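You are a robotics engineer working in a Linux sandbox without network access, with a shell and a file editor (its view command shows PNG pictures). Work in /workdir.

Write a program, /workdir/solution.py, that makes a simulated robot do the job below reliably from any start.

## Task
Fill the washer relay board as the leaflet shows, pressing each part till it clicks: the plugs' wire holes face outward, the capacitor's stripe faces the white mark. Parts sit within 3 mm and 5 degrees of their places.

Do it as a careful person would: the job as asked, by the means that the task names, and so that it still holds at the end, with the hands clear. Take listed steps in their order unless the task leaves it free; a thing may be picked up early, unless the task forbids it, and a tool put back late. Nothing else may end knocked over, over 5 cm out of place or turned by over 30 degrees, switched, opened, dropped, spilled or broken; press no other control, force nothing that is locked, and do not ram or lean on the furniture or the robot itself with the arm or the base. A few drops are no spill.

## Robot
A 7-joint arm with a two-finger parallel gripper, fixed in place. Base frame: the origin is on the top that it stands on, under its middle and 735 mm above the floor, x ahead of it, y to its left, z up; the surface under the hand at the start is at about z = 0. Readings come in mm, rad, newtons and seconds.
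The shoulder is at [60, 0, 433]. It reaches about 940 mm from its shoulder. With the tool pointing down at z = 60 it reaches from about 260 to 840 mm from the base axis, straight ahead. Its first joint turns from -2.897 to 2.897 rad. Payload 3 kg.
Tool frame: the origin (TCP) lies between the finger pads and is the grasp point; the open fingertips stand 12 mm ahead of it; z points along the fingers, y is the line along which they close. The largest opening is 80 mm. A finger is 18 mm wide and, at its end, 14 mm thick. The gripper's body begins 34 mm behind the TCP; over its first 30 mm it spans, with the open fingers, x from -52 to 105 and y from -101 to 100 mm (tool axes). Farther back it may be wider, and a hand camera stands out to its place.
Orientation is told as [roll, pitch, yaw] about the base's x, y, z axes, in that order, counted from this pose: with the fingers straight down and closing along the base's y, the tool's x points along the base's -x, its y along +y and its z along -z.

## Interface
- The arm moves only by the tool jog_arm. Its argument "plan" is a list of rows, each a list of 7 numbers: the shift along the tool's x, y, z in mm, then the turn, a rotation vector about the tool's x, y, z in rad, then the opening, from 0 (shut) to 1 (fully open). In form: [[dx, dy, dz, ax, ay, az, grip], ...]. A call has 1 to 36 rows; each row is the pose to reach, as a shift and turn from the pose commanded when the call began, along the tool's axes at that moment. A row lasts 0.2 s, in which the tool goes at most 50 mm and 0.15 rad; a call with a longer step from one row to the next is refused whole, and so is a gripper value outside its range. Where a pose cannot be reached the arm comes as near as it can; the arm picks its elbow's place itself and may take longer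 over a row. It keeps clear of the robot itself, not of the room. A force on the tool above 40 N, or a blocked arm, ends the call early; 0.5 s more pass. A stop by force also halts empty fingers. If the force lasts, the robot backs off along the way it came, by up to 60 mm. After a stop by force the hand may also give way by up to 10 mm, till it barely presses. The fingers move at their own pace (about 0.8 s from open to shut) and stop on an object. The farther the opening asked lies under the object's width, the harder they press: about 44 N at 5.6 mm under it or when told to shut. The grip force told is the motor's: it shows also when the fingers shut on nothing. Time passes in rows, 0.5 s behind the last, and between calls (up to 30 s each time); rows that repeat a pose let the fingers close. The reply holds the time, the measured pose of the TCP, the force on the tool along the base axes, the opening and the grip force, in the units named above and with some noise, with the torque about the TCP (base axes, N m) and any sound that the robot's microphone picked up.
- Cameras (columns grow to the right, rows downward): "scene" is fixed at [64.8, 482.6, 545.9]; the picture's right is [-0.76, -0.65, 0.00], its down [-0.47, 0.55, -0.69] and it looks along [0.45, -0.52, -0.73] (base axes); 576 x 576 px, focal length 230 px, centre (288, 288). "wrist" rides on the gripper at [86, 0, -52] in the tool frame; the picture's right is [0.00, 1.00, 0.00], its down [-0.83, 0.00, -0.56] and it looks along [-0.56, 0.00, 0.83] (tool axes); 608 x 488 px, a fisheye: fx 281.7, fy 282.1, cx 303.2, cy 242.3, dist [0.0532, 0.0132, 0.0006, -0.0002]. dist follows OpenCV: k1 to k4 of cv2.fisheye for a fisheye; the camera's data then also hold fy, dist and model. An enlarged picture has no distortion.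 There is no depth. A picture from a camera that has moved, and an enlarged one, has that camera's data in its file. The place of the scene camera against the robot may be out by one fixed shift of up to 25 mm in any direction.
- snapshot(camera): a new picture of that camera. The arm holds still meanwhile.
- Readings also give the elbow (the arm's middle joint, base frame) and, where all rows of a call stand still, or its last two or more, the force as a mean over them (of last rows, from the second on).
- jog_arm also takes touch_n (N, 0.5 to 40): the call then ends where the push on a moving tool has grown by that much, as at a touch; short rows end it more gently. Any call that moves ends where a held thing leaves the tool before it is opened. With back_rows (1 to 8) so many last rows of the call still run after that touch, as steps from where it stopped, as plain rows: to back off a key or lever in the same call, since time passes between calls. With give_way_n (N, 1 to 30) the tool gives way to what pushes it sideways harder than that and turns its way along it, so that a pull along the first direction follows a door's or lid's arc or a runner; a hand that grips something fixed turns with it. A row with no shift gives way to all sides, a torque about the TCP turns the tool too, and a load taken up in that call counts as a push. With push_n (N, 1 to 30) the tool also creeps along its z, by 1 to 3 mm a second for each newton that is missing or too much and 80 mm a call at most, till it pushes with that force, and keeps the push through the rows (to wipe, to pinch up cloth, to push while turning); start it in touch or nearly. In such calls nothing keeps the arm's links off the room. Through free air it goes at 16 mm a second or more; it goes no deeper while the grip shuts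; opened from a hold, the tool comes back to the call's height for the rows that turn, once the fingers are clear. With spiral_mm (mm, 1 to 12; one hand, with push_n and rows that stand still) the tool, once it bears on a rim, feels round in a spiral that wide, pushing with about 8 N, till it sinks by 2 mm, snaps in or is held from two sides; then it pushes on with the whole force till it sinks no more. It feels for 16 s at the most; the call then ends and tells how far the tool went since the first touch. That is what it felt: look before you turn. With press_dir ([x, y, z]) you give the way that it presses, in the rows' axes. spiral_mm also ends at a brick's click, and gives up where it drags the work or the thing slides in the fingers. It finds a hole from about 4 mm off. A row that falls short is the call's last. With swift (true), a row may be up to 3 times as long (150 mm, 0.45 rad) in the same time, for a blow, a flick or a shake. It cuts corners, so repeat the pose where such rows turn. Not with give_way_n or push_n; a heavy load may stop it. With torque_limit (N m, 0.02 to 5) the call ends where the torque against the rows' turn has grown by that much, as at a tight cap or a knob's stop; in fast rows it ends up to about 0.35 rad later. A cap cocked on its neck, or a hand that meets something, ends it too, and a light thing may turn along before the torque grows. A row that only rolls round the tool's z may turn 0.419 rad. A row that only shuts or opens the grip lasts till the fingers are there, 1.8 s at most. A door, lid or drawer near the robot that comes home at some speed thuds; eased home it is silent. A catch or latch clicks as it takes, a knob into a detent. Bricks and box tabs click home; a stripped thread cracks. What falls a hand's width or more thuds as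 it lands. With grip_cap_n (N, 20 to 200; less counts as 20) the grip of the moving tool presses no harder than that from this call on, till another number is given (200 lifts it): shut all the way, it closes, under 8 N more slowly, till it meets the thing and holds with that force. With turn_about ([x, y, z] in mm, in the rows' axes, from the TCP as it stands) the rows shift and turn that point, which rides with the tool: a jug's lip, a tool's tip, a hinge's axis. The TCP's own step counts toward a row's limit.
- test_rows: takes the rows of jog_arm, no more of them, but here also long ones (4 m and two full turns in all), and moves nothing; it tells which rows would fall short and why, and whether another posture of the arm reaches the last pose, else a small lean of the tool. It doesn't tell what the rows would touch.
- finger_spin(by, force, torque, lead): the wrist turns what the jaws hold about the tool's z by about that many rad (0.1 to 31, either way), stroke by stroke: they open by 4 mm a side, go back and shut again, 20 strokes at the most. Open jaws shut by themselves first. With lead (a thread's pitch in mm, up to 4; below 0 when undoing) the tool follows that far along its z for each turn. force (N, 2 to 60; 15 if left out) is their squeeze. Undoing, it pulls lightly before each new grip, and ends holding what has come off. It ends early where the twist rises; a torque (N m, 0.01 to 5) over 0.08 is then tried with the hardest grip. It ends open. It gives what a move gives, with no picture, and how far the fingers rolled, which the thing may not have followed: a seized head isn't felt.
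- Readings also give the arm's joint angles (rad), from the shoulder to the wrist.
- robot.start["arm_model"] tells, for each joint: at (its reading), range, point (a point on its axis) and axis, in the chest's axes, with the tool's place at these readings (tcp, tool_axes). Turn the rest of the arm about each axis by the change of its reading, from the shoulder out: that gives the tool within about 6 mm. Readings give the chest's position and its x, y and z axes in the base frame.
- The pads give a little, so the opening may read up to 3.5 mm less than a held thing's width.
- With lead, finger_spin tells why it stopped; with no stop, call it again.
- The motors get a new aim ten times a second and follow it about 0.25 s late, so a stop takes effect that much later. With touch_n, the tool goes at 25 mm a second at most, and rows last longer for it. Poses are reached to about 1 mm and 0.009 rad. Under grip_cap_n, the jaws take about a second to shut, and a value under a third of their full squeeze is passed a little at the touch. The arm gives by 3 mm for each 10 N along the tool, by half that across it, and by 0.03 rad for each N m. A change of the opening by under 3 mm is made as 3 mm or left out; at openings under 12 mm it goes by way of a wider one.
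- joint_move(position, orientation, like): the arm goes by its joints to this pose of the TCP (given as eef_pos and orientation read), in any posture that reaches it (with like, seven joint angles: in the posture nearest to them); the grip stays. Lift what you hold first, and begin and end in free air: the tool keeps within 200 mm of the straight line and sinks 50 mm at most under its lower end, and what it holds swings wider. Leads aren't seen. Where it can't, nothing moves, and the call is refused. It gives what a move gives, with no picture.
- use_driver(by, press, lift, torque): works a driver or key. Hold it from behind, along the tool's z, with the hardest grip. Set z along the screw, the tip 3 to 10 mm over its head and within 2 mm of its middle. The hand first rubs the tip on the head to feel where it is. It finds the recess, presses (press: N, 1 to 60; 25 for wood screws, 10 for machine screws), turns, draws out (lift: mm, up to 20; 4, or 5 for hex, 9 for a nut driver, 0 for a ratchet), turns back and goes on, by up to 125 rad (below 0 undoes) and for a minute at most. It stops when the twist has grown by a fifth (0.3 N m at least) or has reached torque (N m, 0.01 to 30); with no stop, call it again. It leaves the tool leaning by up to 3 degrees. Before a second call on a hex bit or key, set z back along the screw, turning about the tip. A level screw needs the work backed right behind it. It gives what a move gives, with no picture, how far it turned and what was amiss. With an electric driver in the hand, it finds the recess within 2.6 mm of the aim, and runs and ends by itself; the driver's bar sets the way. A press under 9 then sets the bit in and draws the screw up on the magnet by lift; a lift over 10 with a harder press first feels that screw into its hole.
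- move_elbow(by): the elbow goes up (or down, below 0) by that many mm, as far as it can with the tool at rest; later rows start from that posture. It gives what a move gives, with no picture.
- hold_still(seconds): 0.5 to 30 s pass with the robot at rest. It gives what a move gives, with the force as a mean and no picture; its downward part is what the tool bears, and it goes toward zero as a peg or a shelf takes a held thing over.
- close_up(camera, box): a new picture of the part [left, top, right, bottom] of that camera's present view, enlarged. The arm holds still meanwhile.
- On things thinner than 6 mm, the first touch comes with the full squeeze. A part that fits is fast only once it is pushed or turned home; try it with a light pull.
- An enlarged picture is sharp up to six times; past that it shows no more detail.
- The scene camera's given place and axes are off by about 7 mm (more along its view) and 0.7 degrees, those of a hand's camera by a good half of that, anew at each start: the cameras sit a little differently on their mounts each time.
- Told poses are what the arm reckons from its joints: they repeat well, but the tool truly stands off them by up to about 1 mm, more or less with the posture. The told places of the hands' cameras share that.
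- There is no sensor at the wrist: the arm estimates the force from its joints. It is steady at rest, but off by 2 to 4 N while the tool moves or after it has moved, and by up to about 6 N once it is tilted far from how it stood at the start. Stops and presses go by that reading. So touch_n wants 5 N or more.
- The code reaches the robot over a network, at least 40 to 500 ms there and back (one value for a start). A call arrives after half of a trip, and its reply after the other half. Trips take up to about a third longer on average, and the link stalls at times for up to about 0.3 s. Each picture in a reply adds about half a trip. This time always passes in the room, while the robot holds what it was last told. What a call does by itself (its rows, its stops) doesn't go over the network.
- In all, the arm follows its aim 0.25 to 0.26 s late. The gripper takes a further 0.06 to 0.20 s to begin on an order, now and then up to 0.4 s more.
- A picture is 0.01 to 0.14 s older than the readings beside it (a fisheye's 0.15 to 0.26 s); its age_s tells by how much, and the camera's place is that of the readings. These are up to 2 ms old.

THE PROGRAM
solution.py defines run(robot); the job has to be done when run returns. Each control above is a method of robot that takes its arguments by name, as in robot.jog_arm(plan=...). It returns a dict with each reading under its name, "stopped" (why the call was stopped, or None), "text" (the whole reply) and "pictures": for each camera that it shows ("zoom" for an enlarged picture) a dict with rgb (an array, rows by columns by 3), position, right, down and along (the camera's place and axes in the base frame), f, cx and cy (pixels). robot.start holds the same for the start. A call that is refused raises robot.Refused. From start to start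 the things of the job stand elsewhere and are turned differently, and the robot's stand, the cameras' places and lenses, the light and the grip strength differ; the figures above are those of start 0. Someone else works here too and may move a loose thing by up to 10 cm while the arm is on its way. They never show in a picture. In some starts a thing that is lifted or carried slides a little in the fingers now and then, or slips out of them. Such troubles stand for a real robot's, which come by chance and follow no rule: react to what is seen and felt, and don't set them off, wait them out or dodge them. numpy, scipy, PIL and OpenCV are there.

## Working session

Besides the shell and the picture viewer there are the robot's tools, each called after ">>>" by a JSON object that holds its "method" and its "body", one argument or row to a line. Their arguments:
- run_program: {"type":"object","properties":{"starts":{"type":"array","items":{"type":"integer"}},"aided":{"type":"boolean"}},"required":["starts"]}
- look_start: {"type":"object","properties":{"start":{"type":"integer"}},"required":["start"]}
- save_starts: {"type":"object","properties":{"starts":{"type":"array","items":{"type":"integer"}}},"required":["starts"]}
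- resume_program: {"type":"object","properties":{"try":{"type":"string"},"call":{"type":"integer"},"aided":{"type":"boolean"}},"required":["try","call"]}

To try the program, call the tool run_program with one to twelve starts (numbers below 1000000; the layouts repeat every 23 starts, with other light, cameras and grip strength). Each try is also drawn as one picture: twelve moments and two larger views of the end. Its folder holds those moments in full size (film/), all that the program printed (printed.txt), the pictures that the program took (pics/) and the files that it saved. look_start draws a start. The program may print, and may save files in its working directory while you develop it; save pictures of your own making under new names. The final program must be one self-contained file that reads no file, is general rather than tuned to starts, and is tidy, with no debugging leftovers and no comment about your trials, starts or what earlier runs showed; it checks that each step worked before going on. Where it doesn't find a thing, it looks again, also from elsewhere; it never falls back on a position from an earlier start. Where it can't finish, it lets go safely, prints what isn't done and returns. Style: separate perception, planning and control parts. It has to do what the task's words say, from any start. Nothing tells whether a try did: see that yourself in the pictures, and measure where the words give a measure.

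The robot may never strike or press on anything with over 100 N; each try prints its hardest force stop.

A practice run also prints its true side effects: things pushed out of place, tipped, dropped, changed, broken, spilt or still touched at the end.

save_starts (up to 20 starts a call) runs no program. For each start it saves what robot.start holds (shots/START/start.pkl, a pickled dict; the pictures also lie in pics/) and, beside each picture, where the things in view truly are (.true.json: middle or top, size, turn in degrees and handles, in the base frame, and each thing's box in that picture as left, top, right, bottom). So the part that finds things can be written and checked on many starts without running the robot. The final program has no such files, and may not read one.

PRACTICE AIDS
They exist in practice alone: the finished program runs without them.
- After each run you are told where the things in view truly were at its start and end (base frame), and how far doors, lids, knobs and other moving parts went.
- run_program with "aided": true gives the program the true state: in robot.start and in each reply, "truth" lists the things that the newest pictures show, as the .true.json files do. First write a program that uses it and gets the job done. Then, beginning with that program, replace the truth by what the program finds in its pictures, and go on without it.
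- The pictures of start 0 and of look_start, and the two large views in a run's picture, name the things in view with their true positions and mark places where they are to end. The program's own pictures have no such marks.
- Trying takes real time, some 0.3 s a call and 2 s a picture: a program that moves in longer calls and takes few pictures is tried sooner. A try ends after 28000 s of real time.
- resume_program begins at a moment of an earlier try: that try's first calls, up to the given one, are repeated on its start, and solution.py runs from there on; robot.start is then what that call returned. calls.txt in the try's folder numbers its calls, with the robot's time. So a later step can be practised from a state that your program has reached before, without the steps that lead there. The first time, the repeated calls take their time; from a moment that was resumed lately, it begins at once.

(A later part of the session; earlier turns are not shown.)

```bash
cd /workdir && cat src/r_moves.py src/s_slides.py
```

```text
# ======================================================================================
# Planning: grips, and where to put a part
# ======================================================================================

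PAD = grid(spaced(-8, 8, 1.6), [0], spaced(-4, 11.2, 1.6))
FITTING_TILTS = np.array([0, -12, 12, -22, 22, -30, 30, 38]) * DEG
TILT_LIMITS = (-30 * DEG, 46 * DEG)


@dataclass
class Move:
    """Taking a part, and bringing it to a socket or to a place on the bench."""
    part: Part
    take: Reach
    bring: Reach
    way: list
    socket: Socket = None
    rests: np.ndarray = None

    def __post_init__(self):
        self.held = inverse(self.take.tool) @ self.part.place


def tool_pose(point, closing, tilt, tip, back=0.0):
    """A tool that closes along a bearing, is tilted about that line, and has its fingers' lowest edge at a height.

    A tilt above zero raises the camera. The tool stands over the point, or back from it towards the wrist.
    """
    axes = turn(Z * (closing - np.pi / 2)) @ TOOL_DOWN @ turn(Y * tilt)
    height = tip + FINGERTIP * np.cos(tilt) + 9 * abs(np.sin(tilt))
    return pose(axes, point * (1, 1, 0) + Z * height - back * np.sign(tilt) * turn(Z * closing) @ Y)


def pad_share(kind, held):
    """The share of a pad that bears on a held part."""
    points = apply(inverse(held), PAD)
    inside = kind.box.distance(points) < 0
    if kind.round and abs(held[1, 2]) < 0.7:
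        return 2.5 * np.mean(inside & (np.linalg.norm(points[:, :2], axis=1) < 3))
    return inside.mean()


def span_between_pads(kind, held):
    """From where to where a part reaches along the line on which the fingers close."""
    points = apply(held, part_skin(kind, 1.5))
    across = points[np.abs(points[:, 0]) < max(12, np.abs(points[:, 0]).min() + 3), 1]
    return across.min(), across.max()


def width_of(kind, held):
    return np.ptp(span_between_pads(kind, held))


def nearest_face(kind, place, way):
    """The normal of that face of a placed part which looks most nearly along a way."""
    shares = way @ place[:3, :3]
    if kind.round and abs(shares[2]) < 0.7:
        return unit(way - shares[2] * place[:3, 2])
    axis = np.abs(shares).argmax()
    return place[:3, axis] * np.sign(shares[axis])


def squeezed(kind, held):
    """How a part lies in the tool's frame once the pads have centred it and turned a face their way."""
    return pose(turn_between(nearest_face(kind, held, Y), Y) @ held[:3, :3], held[:3, 3] * (1, 0, 1))


def load_of(kind, held):
    return apply(held, part_skin(kind, 5.0))


def taking(space, part, tool, play=(14, 10, 7)):
    """How to take a part with the tool at a pose, or None."""
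    held = inverse(tool) @ part.place
    tips = apply(tool, finger_points(20))[:, 2].min()
    width = width_of(part.kind, held)
    return space.reach(tool, [width + extra for extra in play], part.skin[:, 2].max() - tips + 14, load_of(part.kind, held))


def connect(space, part, joints, opening, pairs):
    """The cheapest pair of reaches between which the arm can carry a part, and the way to the first; or None."""
    options = []
    for cost, take, bring in pairs:
        costs = take.costs_from(joints)[:, None] + bring.costs_from(take.joints)
        first, second = np.unravel_index(costs.argmin(), costs.shape)
        options.append((cost + costs.min(), take, bring, take.joints[first], bring.joints[second]))
    around = space.including([part.box])
    for _, take, bring, first, second in sorted(options, key=lambda option: option[0])[:4]:
        held = inverse(take.tool) @ part.place
        way = around.path(joints, first, take.opening)
        if way is not None and space.path(first, second, width_of(part.kind, held), load_of(part.kind, held)) is not None:
            return take, bring, way
    return None


def seating_reaches(space, board, socket):
    """The ways for the hand to hold a part in its socket, with a cost for each; the simplest come first."""
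    seat, kind = board @ socket.seat, socket.kind
    closings = np.arange(0, 360, 30 if kind.round else 90) * DEG
    for tilt, closing in itertools.product(FITTING_TILTS, closings):
        for clearance in (3, 7, 11):
            tool = tool_pose(seat[:3, 3], yaw_of(seat) + closing, tilt, SOCKET_TOP + clearance)
            held = inverse(tool) @ seat
            share = pad_share(kind, held)
            width = width_of(kind, held)
            reach = share > 0.22 and space.reach(tool, (width + 9, width + 5), 36, load_of(kind, held), upright=True)
            if reach:
                yield abs(tilt) / (11 * DEG) + max(0.6 - share, 0) * 2 + 0.3 * abs(np.sin(closing)), reach
                break


def nearest_seat(board, socket, place):
    """Of the poses in which a part may sit in its socket, the nearest to a given one."""
    seat = board @ socket.seat
    spin = yaw_of(inverse(seat) @ place)
    return seat @ flat_pose(0, 0, 0 if socket.kind.keyed else spin if socket.kind.round else spin - wrap(spin, np.pi))


def fitting_pairs(scene, space, part, socket, seatings):
    """Pairs of reaches that take an upright part as it stands and hold it in its socket."""
    standing = flat_pose(*part.middle[:2], yaw_of(part.place), part.middle[2])
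    spins = [0] if part.kind.keyed else np.arange(0, 360, 30 if part.kind.round else 180) * DEG
    for (cost, bring), spin in itertools.product(seatings, spins):
        tool = standing @ flat_pose(0, 0, spin) @ inverse(scene.board @ socket.seat) @ bring.tool
        take = taking(space, part, tool)
        if take:
            yield cost, take, bring


def plan_fitting(scene, space, part, socket, seatings, joints, opening):
    pairs = list(itertools.islice(fitting_pairs(scene, space, part, socket, seatings), 14))
    found = connect(space, part, joints, opening, pairs)
    return found and Move(part, *found, socket=socket)


def free_places(scene, part):
    """Points on the bench or the plate with room round them, the handiest first."""
    places = []
    others = [box for box in scene.boxes(part)[1:]] + [STAND.grown((0, 0, 90))]
    for point in apply(scene.home, grid(np.arange(-375, 376, 30), np.arange(-240, 301, 30), [0])):
        ground, step_distance = ground_under(point, scene.board)
        point[2] = ground
        room = min(scene.heaps.distance(point), *(box.distance(point) for box in others))
        radius = np.linalg.norm(point[:2] - SHOULDER[:2])
        swept = ground == 0 and any(PLATE.placed(board).distance(point) < 62 for board in scene.kept_free)
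        if step_distance > 36 and room > 42 and 220 < radius < 680 and not swept:
            errand = np.linalg.norm(point - part.middle) + 0.7 * np.linalg.norm(point - scene.board[:3, 3])
            places.append((errand / 330 + max(140 - room, 0) / 45 + abs(radius - 420) / 400, point))
    return [point for _, point in sorted(places, key=lambda place: place[0])]


def tipping_angle(kind, rotation, way):
    """How far a part that rests with a rotation can be tipped along a level way before it falls over."""
    return np.arctan2(np.abs(way @ rotation) @ kind.half, depth_below(kind, rotation))


def tumbling_grips(part):
    """Tilted grips after which a level turn of the wrist sets the part down a quarter turn nearer to upright.

    Gives a cost, the tool's pose, and its tilt on setting down.
    """
    ground = part.skin[:, 2].min()
    if abs(part.place[2, 2]) < 0.5:
        sides = [part.place[:3, 2]]
    else:
        sides = [part.place[:3, axis] * sign for axis in (1, 0) for sign in (1, -1)]
    for side in sides:
        bearing = np.arctan2(side[1], side[0])
        turned = turn(np.cross(unit(side * (1, 1, 0)), Z) * np.pi / 2) @ part.place[:3, :3]
        most = tipping_angle(part.kind, turned, side)
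        for tilt, lean, back, tip in itertools.product(np.array([46, 42, -30, -26]) * DEG, np.array([13, 17, 21]) * DEG,
                                                       (1, 3, 5, 7), (1.8, 4, 10.8)):
            last = tilt - np.sign(tilt) * (np.pi / 2 - lean)
            if lean < 0.62 * most and TILT_LIMITS[0] - 0.02 < last < TILT_LIMITS[1] + 0.02:
                tool = tool_pose(part.middle, bearing + np.sign(tilt) * np.pi / 2, tilt, ground + tip, back)
                share = pad_share(part.kind, inverse(tool) @ part.place)
                if share > 0.17:
                    yield 3 * (0.6 - share) + 2 * lean / most, tool, last


def carrying_grips(part):
    """Grips that take a part as it lies; those that are out of line with it swing it round as they shut."""
    skin = part.skin
    flat = [axis for axis in part.place[:3, :3].T if abs(axis[2]) < 0.75]
    aligned = [np.arctan2(axis[1], axis[0]) + turned for axis in flat for turned in (0, np.pi)]
    low, high = skin[:, 2].min(), skin[:, 2].max()
    tips = sorted({max(low, 0) + 2.2, *(tip for tip in (PLATE_TOP + 1.6, SOCKET_TOP + 1.6, high - 9, high - 5) if tip > low + 4)})
    for closing in aligned + list(np.arange(0, 360, 12) * DEG):
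        askew = 0 if stands_round(part.kind, part.place) else min(abs(wrap(closing - other)) for other in aligned)
        for tilt, tip in itertools.product(np.array([0, 14, -14, 28, -27, 40]) * DEG, tips):
            tool = tool_pose(part.middle, closing, tilt, tip)
            tool = tool @ pose(None, Y * np.mean(span_between_pads(part.kind, inverse(tool) @ part.place)))
            share = pad_share(part.kind, inverse(tool) @ part.place)
            if share > 0.08:
                yield 4 * max(0.45 - share, 0) + askew / (14 * DEG) + abs(tilt) / (25 * DEG), tool, tilt


def setting_down(kind, held, tilt, point, closing):
    """The tool's pose at which a held part touches the ground at a point."""
    tool = tool_pose(np.zeros(3), closing, tilt, 0)
    return shifted(tool, point - (*(tool @ held)[:2, 3], apply(tool @ held, part_skin(kind))[:, 2].min()))


def coming_to_rest(kind, place):
    """The pose into which a part falls that is let go while it touches the ground."""
    righting = turn_between(nearest_face(kind, place, Z), Z)
    skin = apply(place, part_skin(kind))
    ground = skin[:, 2].min()
    pivot = skin[skin[:, 2] < ground + 0.3].mean(0)
    middle = pivot + righting @ (place[:3, 3] - pivot)
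    return pose(righting @ place[:3, :3], (*middle[:2], ground + depth_below(kind, righting @ place[:3, :3])))


def setting_reaches(scene, space, part, held, tilt, closing, wanted):
    """Ways to set a held part down at a tilt of the tool such that it is wanted where it comes to rest."""
    width, load = width_of(part.kind, held), load_of(part.kind, held)
    for point in free_places(scene, part)[:40]:
        count = 0
        for swing in sorted(np.arange(-180, 180, 30) * DEG, key=abs):
            tool = setting_down(part.kind, held, tilt, point, closing + swing)
            rests = coming_to_rest(part.kind, tool @ held)
            reach = space.reach(tool, (width + 16, width + 10), 42, load)
            if reach and reach.costs.min() < 1.5 and wanted(Part(part.kind, rests, True)):
                yield reach, rests
                count += 1
                if count == 3:
                    break


def emergency_reaches(scene, part, held, tool):
    """A few ways to set a held part down on the face that is nearest to looking down."""
    up = nearest_face(part.kind, tool @ held, Z) @ tool[:3, :3]
    tilt = np.clip(np.arctan2(up[0], -up[2]), *TILT_LIMITS)
    closing, space = np.arctan2(tool[1, 1], tool[0, 1]), scene.space(give=14)
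    found = itertools.chain(*(setting_reaches(scene, space, part, held, angle, closing, lambda _: True) for angle in (tilt, 0)))
    return [reach for reach, _ in itertools.islice(found, 0, 9, 3)]


def plan_setting(scene, space, part, grips, wanted, joints, opening):
    """A move with one of some grips to a free place, or None."""
    tried = 0
    for cost, tool, tilt in sorted(((cost + space.reluctance(tool), tool, tilt) for cost, tool, tilt in grips),
                                   key=lambda grip: grip[0]):
        held = inverse(tool) @ part.place
        trial = setting_down(part.kind, held, tilt, np.zeros(3), 0)
        if apply(trial, np.concatenate([finger_points(20), BODY_POINTS]))[:, 2].min() < 1.5 and tilt != 0:
            continue
        take = taking(space, part, tool)
        if not take or take.costs.min() > 2.5 + tried:
            continue
        closing = np.arctan2(tool[1, 1], tool[0, 1])
        options = list(itertools.islice(setting_reaches(scene, space, part, held, tilt, closing, wanted), 6))
        found = connect(space, part, joints, opening, [(0.08 * rank, take, reach) for rank, (reach, _) in enumerate(options)])
        if found:
            return Move(part, *found, rests=next(rests for reach, rests in options if reach is found[1]))
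        tried += 1
        if tried == 4:
            break
    return None


def plan_move(scene, part, socket, joints, opening):
    """The next move that brings a part nearer to its socket, or just onto free ground if there is none; or None."""
    for give in (0, 14, 35):
        space = scene.space(part, give)
        seatings = list(itertools.islice(seating_reaches(space, scene.board, socket), 12)) if socket else []

        def wanted(resting):
            if resting.upright:
                return not socket or any(fitting_pairs(scene, space, resting, socket, seatings[:4]))
            grips = sorted(tumbling_grips(resting), key=lambda grip: grip[0])[:8]
            return any(taking(space, resting, tool) for _, tool, _ in grips)

        move = None
        if part.upright and socket:
            move = plan_fitting(scene, space, part, socket, seatings, joints, opening)
        elif not part.upright and part.lean < 5 * DEG:
            move = plan_setting(scene, space, part, tumbling_grips(part), wanted, joints, opening)
        move = move or plan_setting(scene, space, part, carrying_grips(part), wanted, joints, opening)
        if move:
            return move
    return None


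# ======================================================================================
# Planning: sliding the fixture where the robot's stand is in the hand's way
# ======================================================================================

SLIDE_STEP, MOST_STEPS, PUSH_GAP = 10.0, 36, 7.0
STAND_SHADOW = STAND.grown((0, 0, 300))
PLATE_EDGE = Wire.drawn(rectangle(*2 * PLATE.half[:2]), PLATE_TOP / 2, 16).points
# The outline of the room that the upright hand takes over the sockets, in the board's axes.
HAND_SHADOW = Wire.drawn([(176, 64), (-174, 64), (-174, -68), (-86, -68), (-86, -94), (86, -94), (86, -68), (176, -68)],
                         0, 12).points


class Stroke:
    """A push square on the plate's edge, given by a point and the inward normal there in the board's axes.

    Pushed off its middle, the long plate swings about a point near its far end.
    """

    def __init__(self, contact, inward):
        self.contact, self.inward = contact, inward
        lever = np.cross(contact, inward)[2]
        step = pose(None, inward * SLIDE_STEP)
        if lever:
            pivot = -X * (np.sign(contact[0]) * PLATE.half[0] + 4000 / contact[0])
            swing = turn(Z * np.sign(lever) * SLIDE_STEP / np.linalg.norm(contact - pivot))
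            step = pose(swing, pivot - swing @ pivot)
        self.course = np.array([np.linalg.matrix_power(step, count) for count in range(MOST_STEPS + 1)])
        self.trouble = 0.5 + (1.0 + np.arange(MOST_STEPS + 1) / 4) * abs(inward[0]) + np.arange(MOST_STEPS + 1) / 25

    def tools(self, tilt):
        """Poses on the board at which the shut fingertips touch the edge."""
        for closing in np.array([0, 180, 90, 270, 30, 60, 120, 150, 210, 240, 300, 330]) * DEG:
            tool = tool_pose(np.zeros(3), closing, tilt, 3.2)
            tips = apply(tool, finger_points(0))
            tips = tips[tips[:, 2] < PLATE_TOP + 2]
            ahead = tips @ self.inward
            yield shifted(tool, (self.contact - tips[ahead > ahead.max() - 1].mean(0)) * (1, 1, 0))


STROKES = [Stroke(side * axis * (axis @ PLATE.half) + across * place, -side * axis)
           for axis, across, places in ((Y, X, np.arange(-315, 316, 35)), (X, Y, [0]))
           for side in (-1, 1) for place in places if abs(place) != 35]


@dataclass
class Push:
    """A stroke through some poses of the board, the tool's pose on the board, and the way down to the edge."""
    stroke: Stroke
    boards: np.ndarray
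    tool: np.ndarray
    reach: Reach
    in_the_way: list


def carried(boards, points):
    """Points that are given in the board's axes, for each of many poses of the board."""
    return np.einsum("bij,nj->bni", boards[:, :3, :3], np.reshape(points, (-1, 3))) + boards[:, None, :3, 3]


def furniture_distance(scene, points):
    return np.min([box.distance(points) for box in scene.furniture], 0)


def plate_rooms(scene, boards):
    """For each of many poses, the plate's room to spare from the heaps, the furniture and the robot's pedestal."""
    edge = carried(boards, PLATE_EDGE)
    return np.stack([12 - scene.heaps.height(edge), furniture_distance(scene, edge) - 14,
                     np.linalg.norm(edge[..., :2], axis=-1) - PEDESTAL.half[0] - 22], -1).min(1)


def free_courses(scene, board):
    """The strokes that the hand may come at, each with its poses from a given one on till the plate meets something."""
    least = np.minimum(plate_rooms(scene, np.array([board, scene.home])).min(0) - (8, 1, 1), 0)
    for stroke in STROKES:
        fingers = apply(board, stroke.contact - 16 * stroke.inward)
        if (STAND_SHADOW.distance(fingers) > 20 and scene.heaps.distance(fingers) > 18
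                and all(np.linalg.norm(tool[:3, 3] - fingers) > 45 for tool in scene.mishaps)):
            boards = board @ stroke.course
            yield stroke, boards[np.logical_and.accumulate((plate_rooms(scene, boards) >= least).all(1))]


def swept_parts(scene, boards, within):
    """The parts on the bench that the plate comes near on its way through some poses."""
    riders = scene.riders()
    return [part for part in scene.loose() if part not in riders
            and any(PLATE.distance(apply(inverse(board), part.skin[::3])).min() < within for board in boards)]


def pushing(scene, stroke, boards):
    """How the hand can push the board through some poses once some parts are cleared away, or None."""
    riders, swept = scene.riders(), swept_parts(scene, boards[1:], -1.5)
    fingers = apply(boards[0], stroke.contact - 16 * stroke.inward)
    in_the_way = [part for part in scene.loose() if part in swept or part not in riders and part.box.distance(fingers) < 28]
    resting = scene.furniture + [part.box for part in scene.loose() if part not in riders + in_the_way]
    moving = [PLATE, SOCKET_BLOCK] + [part.box.placed(inverse(scene.board)) for part in scene.parts if part.socket or part in riders]
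    around = Space([box.grown(5) for box in resting], scene.heaps, 12, scene.mishaps)
    space = around.including([box.placed(boards[0]) for box in moving])

    def goes_through(tool, joints):
        for board in boards[::-3][::-1]:
            before, joints = joints, around.nearest_posture(board @ tool, joints) if around.hand_room(board @ tool, 0) > 0 else None
            if joints is None or np.abs(joints - before).max() > 0.45:
                return False
        return True

    for tilt in np.array([0, -14, 14, -26, 28, 38]) * DEG:
        pushes = [Push(stroke, boards, tool, space.reach(boards[0] @ shifted(tool, -stroke.inward * PUSH_GAP), [0], 36), in_the_way)
                  for tool in stroke.tools(tilt)]
        for push in sorted((push for push in pushes if push.reach), key=lambda push: round(push.reach.costs.min(), 1))[:4]:
            if push.reach.costs.min() < 2.2 and goes_through(push.tool, push.reach.joints[push.reach.costs.argmin()]):
                return push
    return None


def plan_slide(scene, grief):
    """The one or two pushes that lessen a grief, told for many poses of the board, most beyond their own trouble."""
    options = [(grief(scene.board[None])[0], [])]

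    def add(before, trouble, stroke, boards):
        costs = trouble + stroke.trouble[:len(boards)] + grief(boards)
        options.append((costs.min(), before + [(stroke, boards[:costs.argmin() + 1])]))

    for first, boards in free_courses(scene, scene.board):
        add([], 0, first, boards)
        if pushing(scene, first, boards[:2]):
            for count in (2, 4, 7, 11, 16, 23):
                if count < len(boards) and first.trouble[count] + 0.5 < min(options[0][0], 6):
                    for second, further in free_courses(scene, boards[count]):
                        add([(first, boards[:count + 1])], first.trouble[count] + 0.2, second, further)
    found = {}
    for _, legs in sorted(options, key=lambda option: option[0]):
        for stroke, boards in legs:
            if (stroke, boards.tobytes()) not in found:
                found[stroke, boards.tobytes()] = pushing(scene, stroke, boards)
            if not found[stroke, boards.tobytes()]:
                break
        else:
            return [found[stroke, boards.tobytes()] for stroke, boards in legs]


def lack_of_room(scene, urgency, stuck=None):
    """A grief: how much the stand and the furniture cramp the sockets, the parts on the plate, and a stuck part."""
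    riders = scene.riders()
    middles = [apply(inverse(scene.board), part.middle) for part in riders]
    weights = np.array([8 if part is stuck else 0.5 for part in riders])

    def grief(boards):
        points = carried(boards, middles)
        cramped = np.maximum(62 - STAND_SHADOW.distance(points), 0) / 30 + np.maximum(75 - furniture_distance(scene, points), 0) / 50
        overlap = np.maximum(8 - STAND_SHADOW.distance(carried(boards, HAND_SHADOW)).min(1), 0)
        return urgency * (overlap / 8 + cramped @ weights)
    return grief


def out_of_place(scene):
    """A grief: how far the fixture is from where it stood at first."""
    def grief(boards):
        marks = np.outer((-170, 170), X)
        offsets = carried(boards, marks) - apply(scene.home, marks)
        return np.maximum(np.sqrt((offsets ** 2).sum(-1).mean(-1)) - 8, 0) / 8
    return grief


def can_be_filled(scene):
    """Whether the hand has room to fill each empty socket when its turn comes."""
    fixture = [box.placed(scene.board) for box in (PLATE, SOCKET_BLOCK)] + scene.furniture
    for socket in scene.empty_sockets():
        fitted = [other.kind.box.placed(scene.board @ other.seat) for other in SOCKETS[:SOCKETS.index(socket)]]
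        if not any(seating_reaches(Space(fixture + fitted, scene.heaps, 35), scene.board, socket)):
            return False
    return True
```

```bash
cd /workdir && cat src/t_arm.py src/u_observer.py
```

```text
# ======================================================================================
# Control: the arm, the fingers and the camera
# ======================================================================================

class Blocked(Exception):
    """A motion could not be planned or did not go as planned; a pose of the tool may be to blame."""

    def __init__(self, why, tool=None):
        super().__init__(why)
        self.tool = tool


class Arm:
    """The robot's controls, with the pose that is commanded and the one that is measured."""

    def __init__(self, robot):
        self.robot, self.lens, self.clicks = robot, Lens(), 0
        self.read(robot.start)
        self.aim, self.grip_aim = self.tool, FULL_OPENING
        self.fisheye = robot.start["pictures"]["wrist"]
        self.at_rest = True

    def read(self, reply):
        self.reply = reply
        self.tool = pose(Rotation.from_euler("xyz", reply["orientation"]).as_matrix() @ TOOL_DOWN, reply["eef_pos"])
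        self.joints = np.array(reply["joint angles"], float)
        self.opening = float(reply["gripper_width"])
        self.force = np.array(reply.get("mean force", reply["force"]), float)
        self.stopped = reply["stopped"] if "stopped" in reply else None
        self.clicks += any(sound in str(reply.get("heard")) for sound in ("snap", "click"))
        return reply

    def rows(self, tools, **options):
        """Goes through tool poses, one to a row. Tells whether it came to the last of them."""
        changes = [inverse(self.aim) @ tool for tool in tools]
        plan = [[*map(float, change[:3, 3]), *map(float, turn_vector(change[:3, :3])), self.grip_aim / FULL_OPENING]
                for change in changes]
        try:
            self.read(self.robot.jog_arm(plan=plan, **options))
        except self.robot.Refused as refusal:
            raise Blocked(f"a motion was refused ({refusal})") from refusal
        if "row's line" in (self.stopped or ""):
            passed = [between(*row, share) for row in zip([self.aim, *tools], tools) for share in np.linspace(0, 1, 13)]
            self.aim = min(passed, key=lambda tool: gap(tool, self.tool)[0])
        else:
            self.aim = self.tool if self.stopped or "push_n" in options else tools[-1]
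        self.at_rest = False
        return not self.stopped

    def line(self, target, step=25.0, rest=0, **options):
        """Goes straight to a pose, by at most a step to a row. Tells whether it came there."""
        distance, angle = gap(self.aim, target)
        count = int(np.ceil(max(distance / step, angle / min(0.13, step / 100), 1)))
        tools = [between(self.aim, target, (index + 1) / count) for index in range(count)] + [target] * rest
        return all(self.rows(tools[first:first + 36], **options) for first in range(0, len(tools), 36))

    def rise(self, height, **options):
        return self.line(shifted(self.aim, Z * height), step=12, **options)

    def get_clear(self, space):
        """Takes the hand into free air if it is in a tight place."""
        way = space.way_out(self.tool, self.opening) if space.hand_room(self.tool, self.opening) < 1 else None
        if way is not None:
            self.line(shifted(self.aim, way), step=12, touch_n=20)

    def relax(self):
        """Stops pushing against whatever the tool bears on."""
        self.rows([self.tool])

    def grip(self, opening):
        self.grip_aim = float(np.clip(opening, 0, FULL_OPENING))
        self.rows([self.aim])

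    def follow(self, way):
        """Goes by the joints through a list of postures."""
        for posture in way:
            self.swing(self.joints, posture)
            distance, angle = gap(self.tool, link_poses(posture)[-1])
            if self.stopped or distance > 6 or angle > 4 * DEG:
                raise Blocked(f"the arm didn't get there ({self.stopped or 'out of reach'})", link_poses(way[-1])[-1])

    def swing(self, start, end):
        """Goes from posture to posture. A long or refused stretch is halved, and a short one is gone by rows."""
        span, tool = np.abs(end - start).max(), link_poses(end)[-1]
        if span < 1.1:
            angles = Rotation.from_matrix(tool[:3, :3] @ TOOL_DOWN).as_euler("xyz")
            try:
                self.read(self.robot.joint_move(position=tool[:3, 3].tolist(), orientation=angles.tolist(), like=end.tolist()))
                self.aim, self.at_rest = self.tool if self.stopped else tool, False
                return
            except self.robot.Refused:
                if span < 0.2:
                    self.line(tool)
                    return
        self.swing(start, (start + end) / 2)
        if not self.stopped:
            self.swing((start + end) / 2, end)

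    def settle(self):
        if not self.at_rest:
            self.read(self.robot.hold_still(seconds=0.5))
            self.at_rest = True

    def snapshot(self):
        self.settle()
        picture = self.robot.snapshot(camera="wrist")["pictures"]["wrist"]
        return View(picture, self.lens, self.tool, self.opening)

    def close_up(self, point, radius):
        """An enlarged picture of what lies within a radius of a point."""
        self.settle()
        wide, camera = View(self.fisheye, self.lens, self.tool, self.opening), self.tool @ CAMERA_MOUNT
        size = np.array(wide.rgb.shape[1::-1])
        half = np.clip(wide.focal[0] * np.arctan2(radius, np.linalg.norm(point - camera[:3, 3])), 50, 190)
        middle = np.clip(wide.pixels(point, camera @ nudge(self.lens.error)), half, size - half)
        box = [int(value) for value in (*(middle - half), *(middle + half))]
        picture = self.robot.close_up(camera="wrist", box=box)["pictures"]["zoom"]
        return View(picture, self.lens, self.tool, self.opening)


# ======================================================================================
# Control: going to look
# ======================================================================================

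ABOVE_THE_BENCH = Space([Box.spanning((-1200, -1200, 0), (1200, 1200, 280))])
OVERVIEWS = np.array([(270, 0, 0), (330, 260, 0), (330, -260, 0), (180, 400, 0), (180, -400, 0)], float)
BOARD_SIDES = [(-90, 65), (190, 55), (-10, 55), (90, 80)]
STATIONS = np.array([(-290, -20, 0), (290, -20, 0)], float)
MORE_STATIONS = np.array([(0, 60, 0), (-280, 190, 0), (280, 190, 0), (-470, -90, 0), (470, -90, 0), (-260, -240, 0),
                          (260, -240, 0)], float)
LEAST_AGREEMENT = 0.45


class Observer:
    """Takes the pictures, and keeps the scene true to them."""

    def __init__(self, arm):
        self.arm, self.scene = arm, None
        self.wide_views, self.scans, self.sightings, self.last_seen = [], [], [], []

    def go_look(self, space, point, sights, **options):
        """Goes to one of some sights. Tells whether that could be done."""
        for _ in range(3):
            self.arm.get_clear(space)
            way = plan_look(space, self.arm.joints, self.arm.opening, point, sights, **options)
            if way is None:
                break
            try:
                self.arm.follow(way)
                return True
            except Blocked as trouble:
                space.mishaps.append(trouble.tool)
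        return False

    def survey(self):
        """Finds the board, the things round it and the parts."""
        self.arm.rise(max(390 - self.arm.tool[2, 3], 0))
        board = self.find_board()
        for point in apply(board, [(250, 130, 0), (-250, 130, 0)]):
            if self.go_look(ABOVE_THE_BENCH, point, overhead_sights(520)):
                self.wide_views.append(self.arm.snapshot())
        self.map_bench(board)
        views, boards = self.view_board(BOARD_SIDES, 18)
        if len(views) < 2:
            raise Blocked("the board could not be measured")
        self.arm.lens.error, board, _ = calibrate(views, boards)
        self.arm.lens.balance = colour_balance(views, board)
        self.map_bench(board)
        for point in apply(board, STATIONS):
            if self.go_look(self.scene.space(), point, overhead_sights(380)):
                self.wide_views.append(self.arm.snapshot())
                self.scan(point, 0.3)
        self.scene.heaps = Heaps(self.wide_views, board, self.scene.furniture[:-len(FENCE)])
        self.take_up_sightings()

    def find_board(self):
        """The board's rough pose, seen from high above."""
        for point in OVERVIEWS:
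            if self.go_look(ABOVE_THE_BENCH, point, [Sight(swing * DEG, np.pi / 2, 520, abs(swing) / 20) for swing in (0, -30, 30)]):
                board = self.recognise_board(point, 480)
                if board is not None:
                    return board
        raise Blocked("the board was not found")

    def recognise_board(self, point, reach):
        """The board's rough pose, if it is seen from here within reach of a point."""
        self.wide_views.append(self.arm.snapshot())
        for guess in spot_board(self.wide_views[-1], point, reach):
            view = self.arm.close_up(guess[:3, 3], 150)
            board, agreement = fit_board(view, guess, self.scene.fitted_boxes(guess) if self.scene else ())
            if agreement > LEAST_AGREEMENT:
                if not self.scene:
                    self.arm.lens.balance = colour_balance([view], board)
                return level(view, board)
        return None

    def map_bench(self, board):
        leaflet = find_leaflet(self.wide_views, board)
        furniture = [UNSEEN_LEAFLET.placed(board)] if leaflet is None else leaflet_boxes(leaflet)
        self.scene = Scene(board, furniture, Heaps(self.wide_views, board, furniture))

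    def view_board(self, sides, reach):
        """Pictures of the board from some sides, and its pose in each of those that show it well."""
        scene, views, boards = self.scene, [], []
        middle = apply(scene.board, Z * SOCKET_TOP)
        targets = apply(scene.board, [(socket.x, socket.y, SOCKET_TOP) for socket in SOCKETS])
        space = Space([box.grown(reach) for box in scene.boxes()], scene.heaps, -reach, scene.mishaps)
        for side in sides:
            if self.go_look(space, middle, board_sights(scene.board, *side), targets=targets):
                view = self.arm.close_up(middle, 125 + max(reach - 20, 0))
                board, agreement = fit_board(view, scene.board, scene.screens(middle, within=160), reach, reach / 5 * DEG)
                if agreement > LEAST_AGREEMENT:
                    views.append(view)
                    boards.append(board)
        return views, boards

    def measure_board(self):
        """Finds the board again after it may have moved. Parts on the plate go along with it."""
        scene = self.scene
        for side in BOARD_SIDES[:3]:
            views, boards = self.view_board([side], 24)
            if views:
                return scene.move_board(level(views[0], boards[0]))
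        middle = scene.board[:3, 3]
        if self.go_look(scene.space(), middle, overhead_sights(430)):
            board = self.recognise_board(middle, 170)
            if board is not None:
                return scene.move_board(board)
        raise Blocked("the board was not found again")

    def scan(self, point, weakest, on_board=False):
        """Notes what could be a missing part among the things that are seen from here round a point."""
        scene, view, near = self.scene, self.arm.close_up(point, 240), []
        self.scans.append((point, view))
        for spot in find_spots(view, scene.board, point, 235, scene.furniture):
            kinds = [kind for kind in spot.kinds if kind in scene.missing()]
            over_board = FRAME.placed(scene.board).distance(spot.point) < 4
            if (spot.strength < weakest or not kinds or over_board > on_board or scene.part_at(spot.point, 17)
                    or not scene.is_open_ground(spot.point)):
                continue
            around = spot.point + grid((-24, 24), (-24, 24), [0])
            views = [view for view in near if view.covers(view.pixels(around)).all()][:1] or [self.arm.close_up(spot.point, 45)]
            near += views
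            for kind in kinds:
                place, score = locate(kind, views, spot.point, 13, scene.board, scene.screens(spot.point))
                if score > LEAST_SCORE:
                    self.sightings.append((score, Part(kind, place)))

    def take_up_sightings(self):
        """Adds the likeliest sightings of missing parts to the scene, and checks them from near by."""
        scene = self.scene
        self.sightings.sort(key=lambda sighting: -sighting[0])
        while True:
            for sighting in list(self.sightings):
                if sighting[1].kind in scene.missing() and not scene.part_at(sighting[1].middle, 14):
                    scene.parts.append(sighting[1])
                    self.sightings.remove(sighting)
            count = len(scene.parts)
            self.inspect_all()
            if len(scene.parts) == count:
                return self.sightings.clear()

    def search(self):
        """Looks for the missing parts: where they were last seen, then from more and more other places."""
        scene = self.scene
        stations = apply(scene.board, STATIONS)
        for point in [*self.last_seen[::-1], *stations, *apply(scene.home, MORE_STATIONS), *self.last_seen, *stations]:
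            if not scene.missing():
                break
            before = [view for place, view in self.scans[-12:] if np.linalg.norm(place - point) < 60]
            if self.go_look(scene.space(), point, overhead_sights(380, before)):
                self.scan(point, 0.1, on_board=bool(self.last_seen) or len(before) > 1)
                self.take_up_sightings()
        self.last_seen.clear()

    def lose(self, part, point):
        self.scene.parts.remove(part)
        if part.known:
            self.last_seen.append(point * (1, 1, 0))

    def inspect_all(self):
        waiting = [part for part in self.scene.loose() if not part.sure]
        while waiting:
            part = min(waiting, key=lambda part: np.linalg.norm(part.middle - self.arm.tool[:3, 3]))
            waiting.remove(part)
            self.inspect(part)

    def inspect(self, part):
        """Looks at a part from near by till it is clear how it lies, or that it isn't there."""
        scene, misses = self.scene, 0
        while not part.sure and len(part.views) < MOST_VIEWS:
            screens = scene.screens(part.middle, part) + [FRAME.grown(-1).placed(scene.board)]
            if not self.go_look(scene.space(), part.middle, part_sights(part), targets=part.skin[::5],
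                                screens=[*screens, scene.heaps, *scene.furniture]):
                break
            part.views.append(self.arm.close_up(part.middle, 36))
            if not self.read(part, screens):
                misses += 1
                if misses == 2:
                    return self.lose(part, part.middle)
        part.sure = part.sure or len(part.views) > 2 + misses

    def read(self, part, screens):
        """Takes a part's pose from its pictures, or from the newest alone if it has moved. Tells whether it is there."""
        board = self.scene.board
        for views in (part.views, part.views[-1:])[:len(part.views)]:
            place, score, sure = read_part(part.kind, views, part.middle, board, screens)
            if score > LEAST_SCORE and (part.known or score > 0.8 or not any(
                    locate(kind, views[-2:], place[:3, 3], 5, board, screens)[1] > score + 0.05 for kind in rivals(part.kind))):
                part.place, part.sure, part.views, part.known = place, sure, views, part.known or sure
                return True
        return False

    def confirm(self, part):
        """Takes a last look at a part from above it, and tells whether it still lies as it did."""
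        view = self.arm.close_up(part.middle, 32)
        place, score = relocate(part.kind, view, part.place, 4, self.scene.screens(part.middle, part))
        distance, angle = gap(place, part.place)
        if score < LEAST_SCORE or distance > 4 or angle > 7 * DEG:
            part.doubt()
            return False
        part.place = place
        return True

    def measure_held(self, kind, held):
        """The pose in the tool's frame of the part between the fingers."""
        view = self.arm.close_up(apply(self.arm.tool, held[:3, 3]), 27)
        view.opening = width_of(kind, held) + 2 * HAND_BLUR + 0.4
        held, _ = locate_held(kind, view, held)
        if kind is CAPACITOR and (view.tool @ held)[2, 2] > 0.9:
            held = inverse(view.tool) @ align_vents([view], view.tool @ held)
        return held

    def measure_socket(self, socket, load):
        """The pose of the board as it is seen from above one of its sockets."""
        scene = self.scene
        middle = apply(scene.board, (socket.x, socket.y, SOCKET_TOP))
        view = self.arm.close_up(middle, 85)
        board, agreement = fit_board(view, scene.board, scene.screens(middle, within=250) + load, 4, 0)
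        if agreement < LEAST_AGREEMENT:
            raise Blocked(f"socket {socket.name} isn't where it was")
        return board

    def finds_seated(self, part, socket):
        """Looks at a part anew, and tells whether it sits in a socket the right way round."""
        part.doubt()
        self.inspect(part)
        distance, angle = gap(part.place, nearest_seat(self.scene.board, socket, part.place))
        return part in self.scene.parts and part.sure and distance < 2 and angle < 5 * DEG
```

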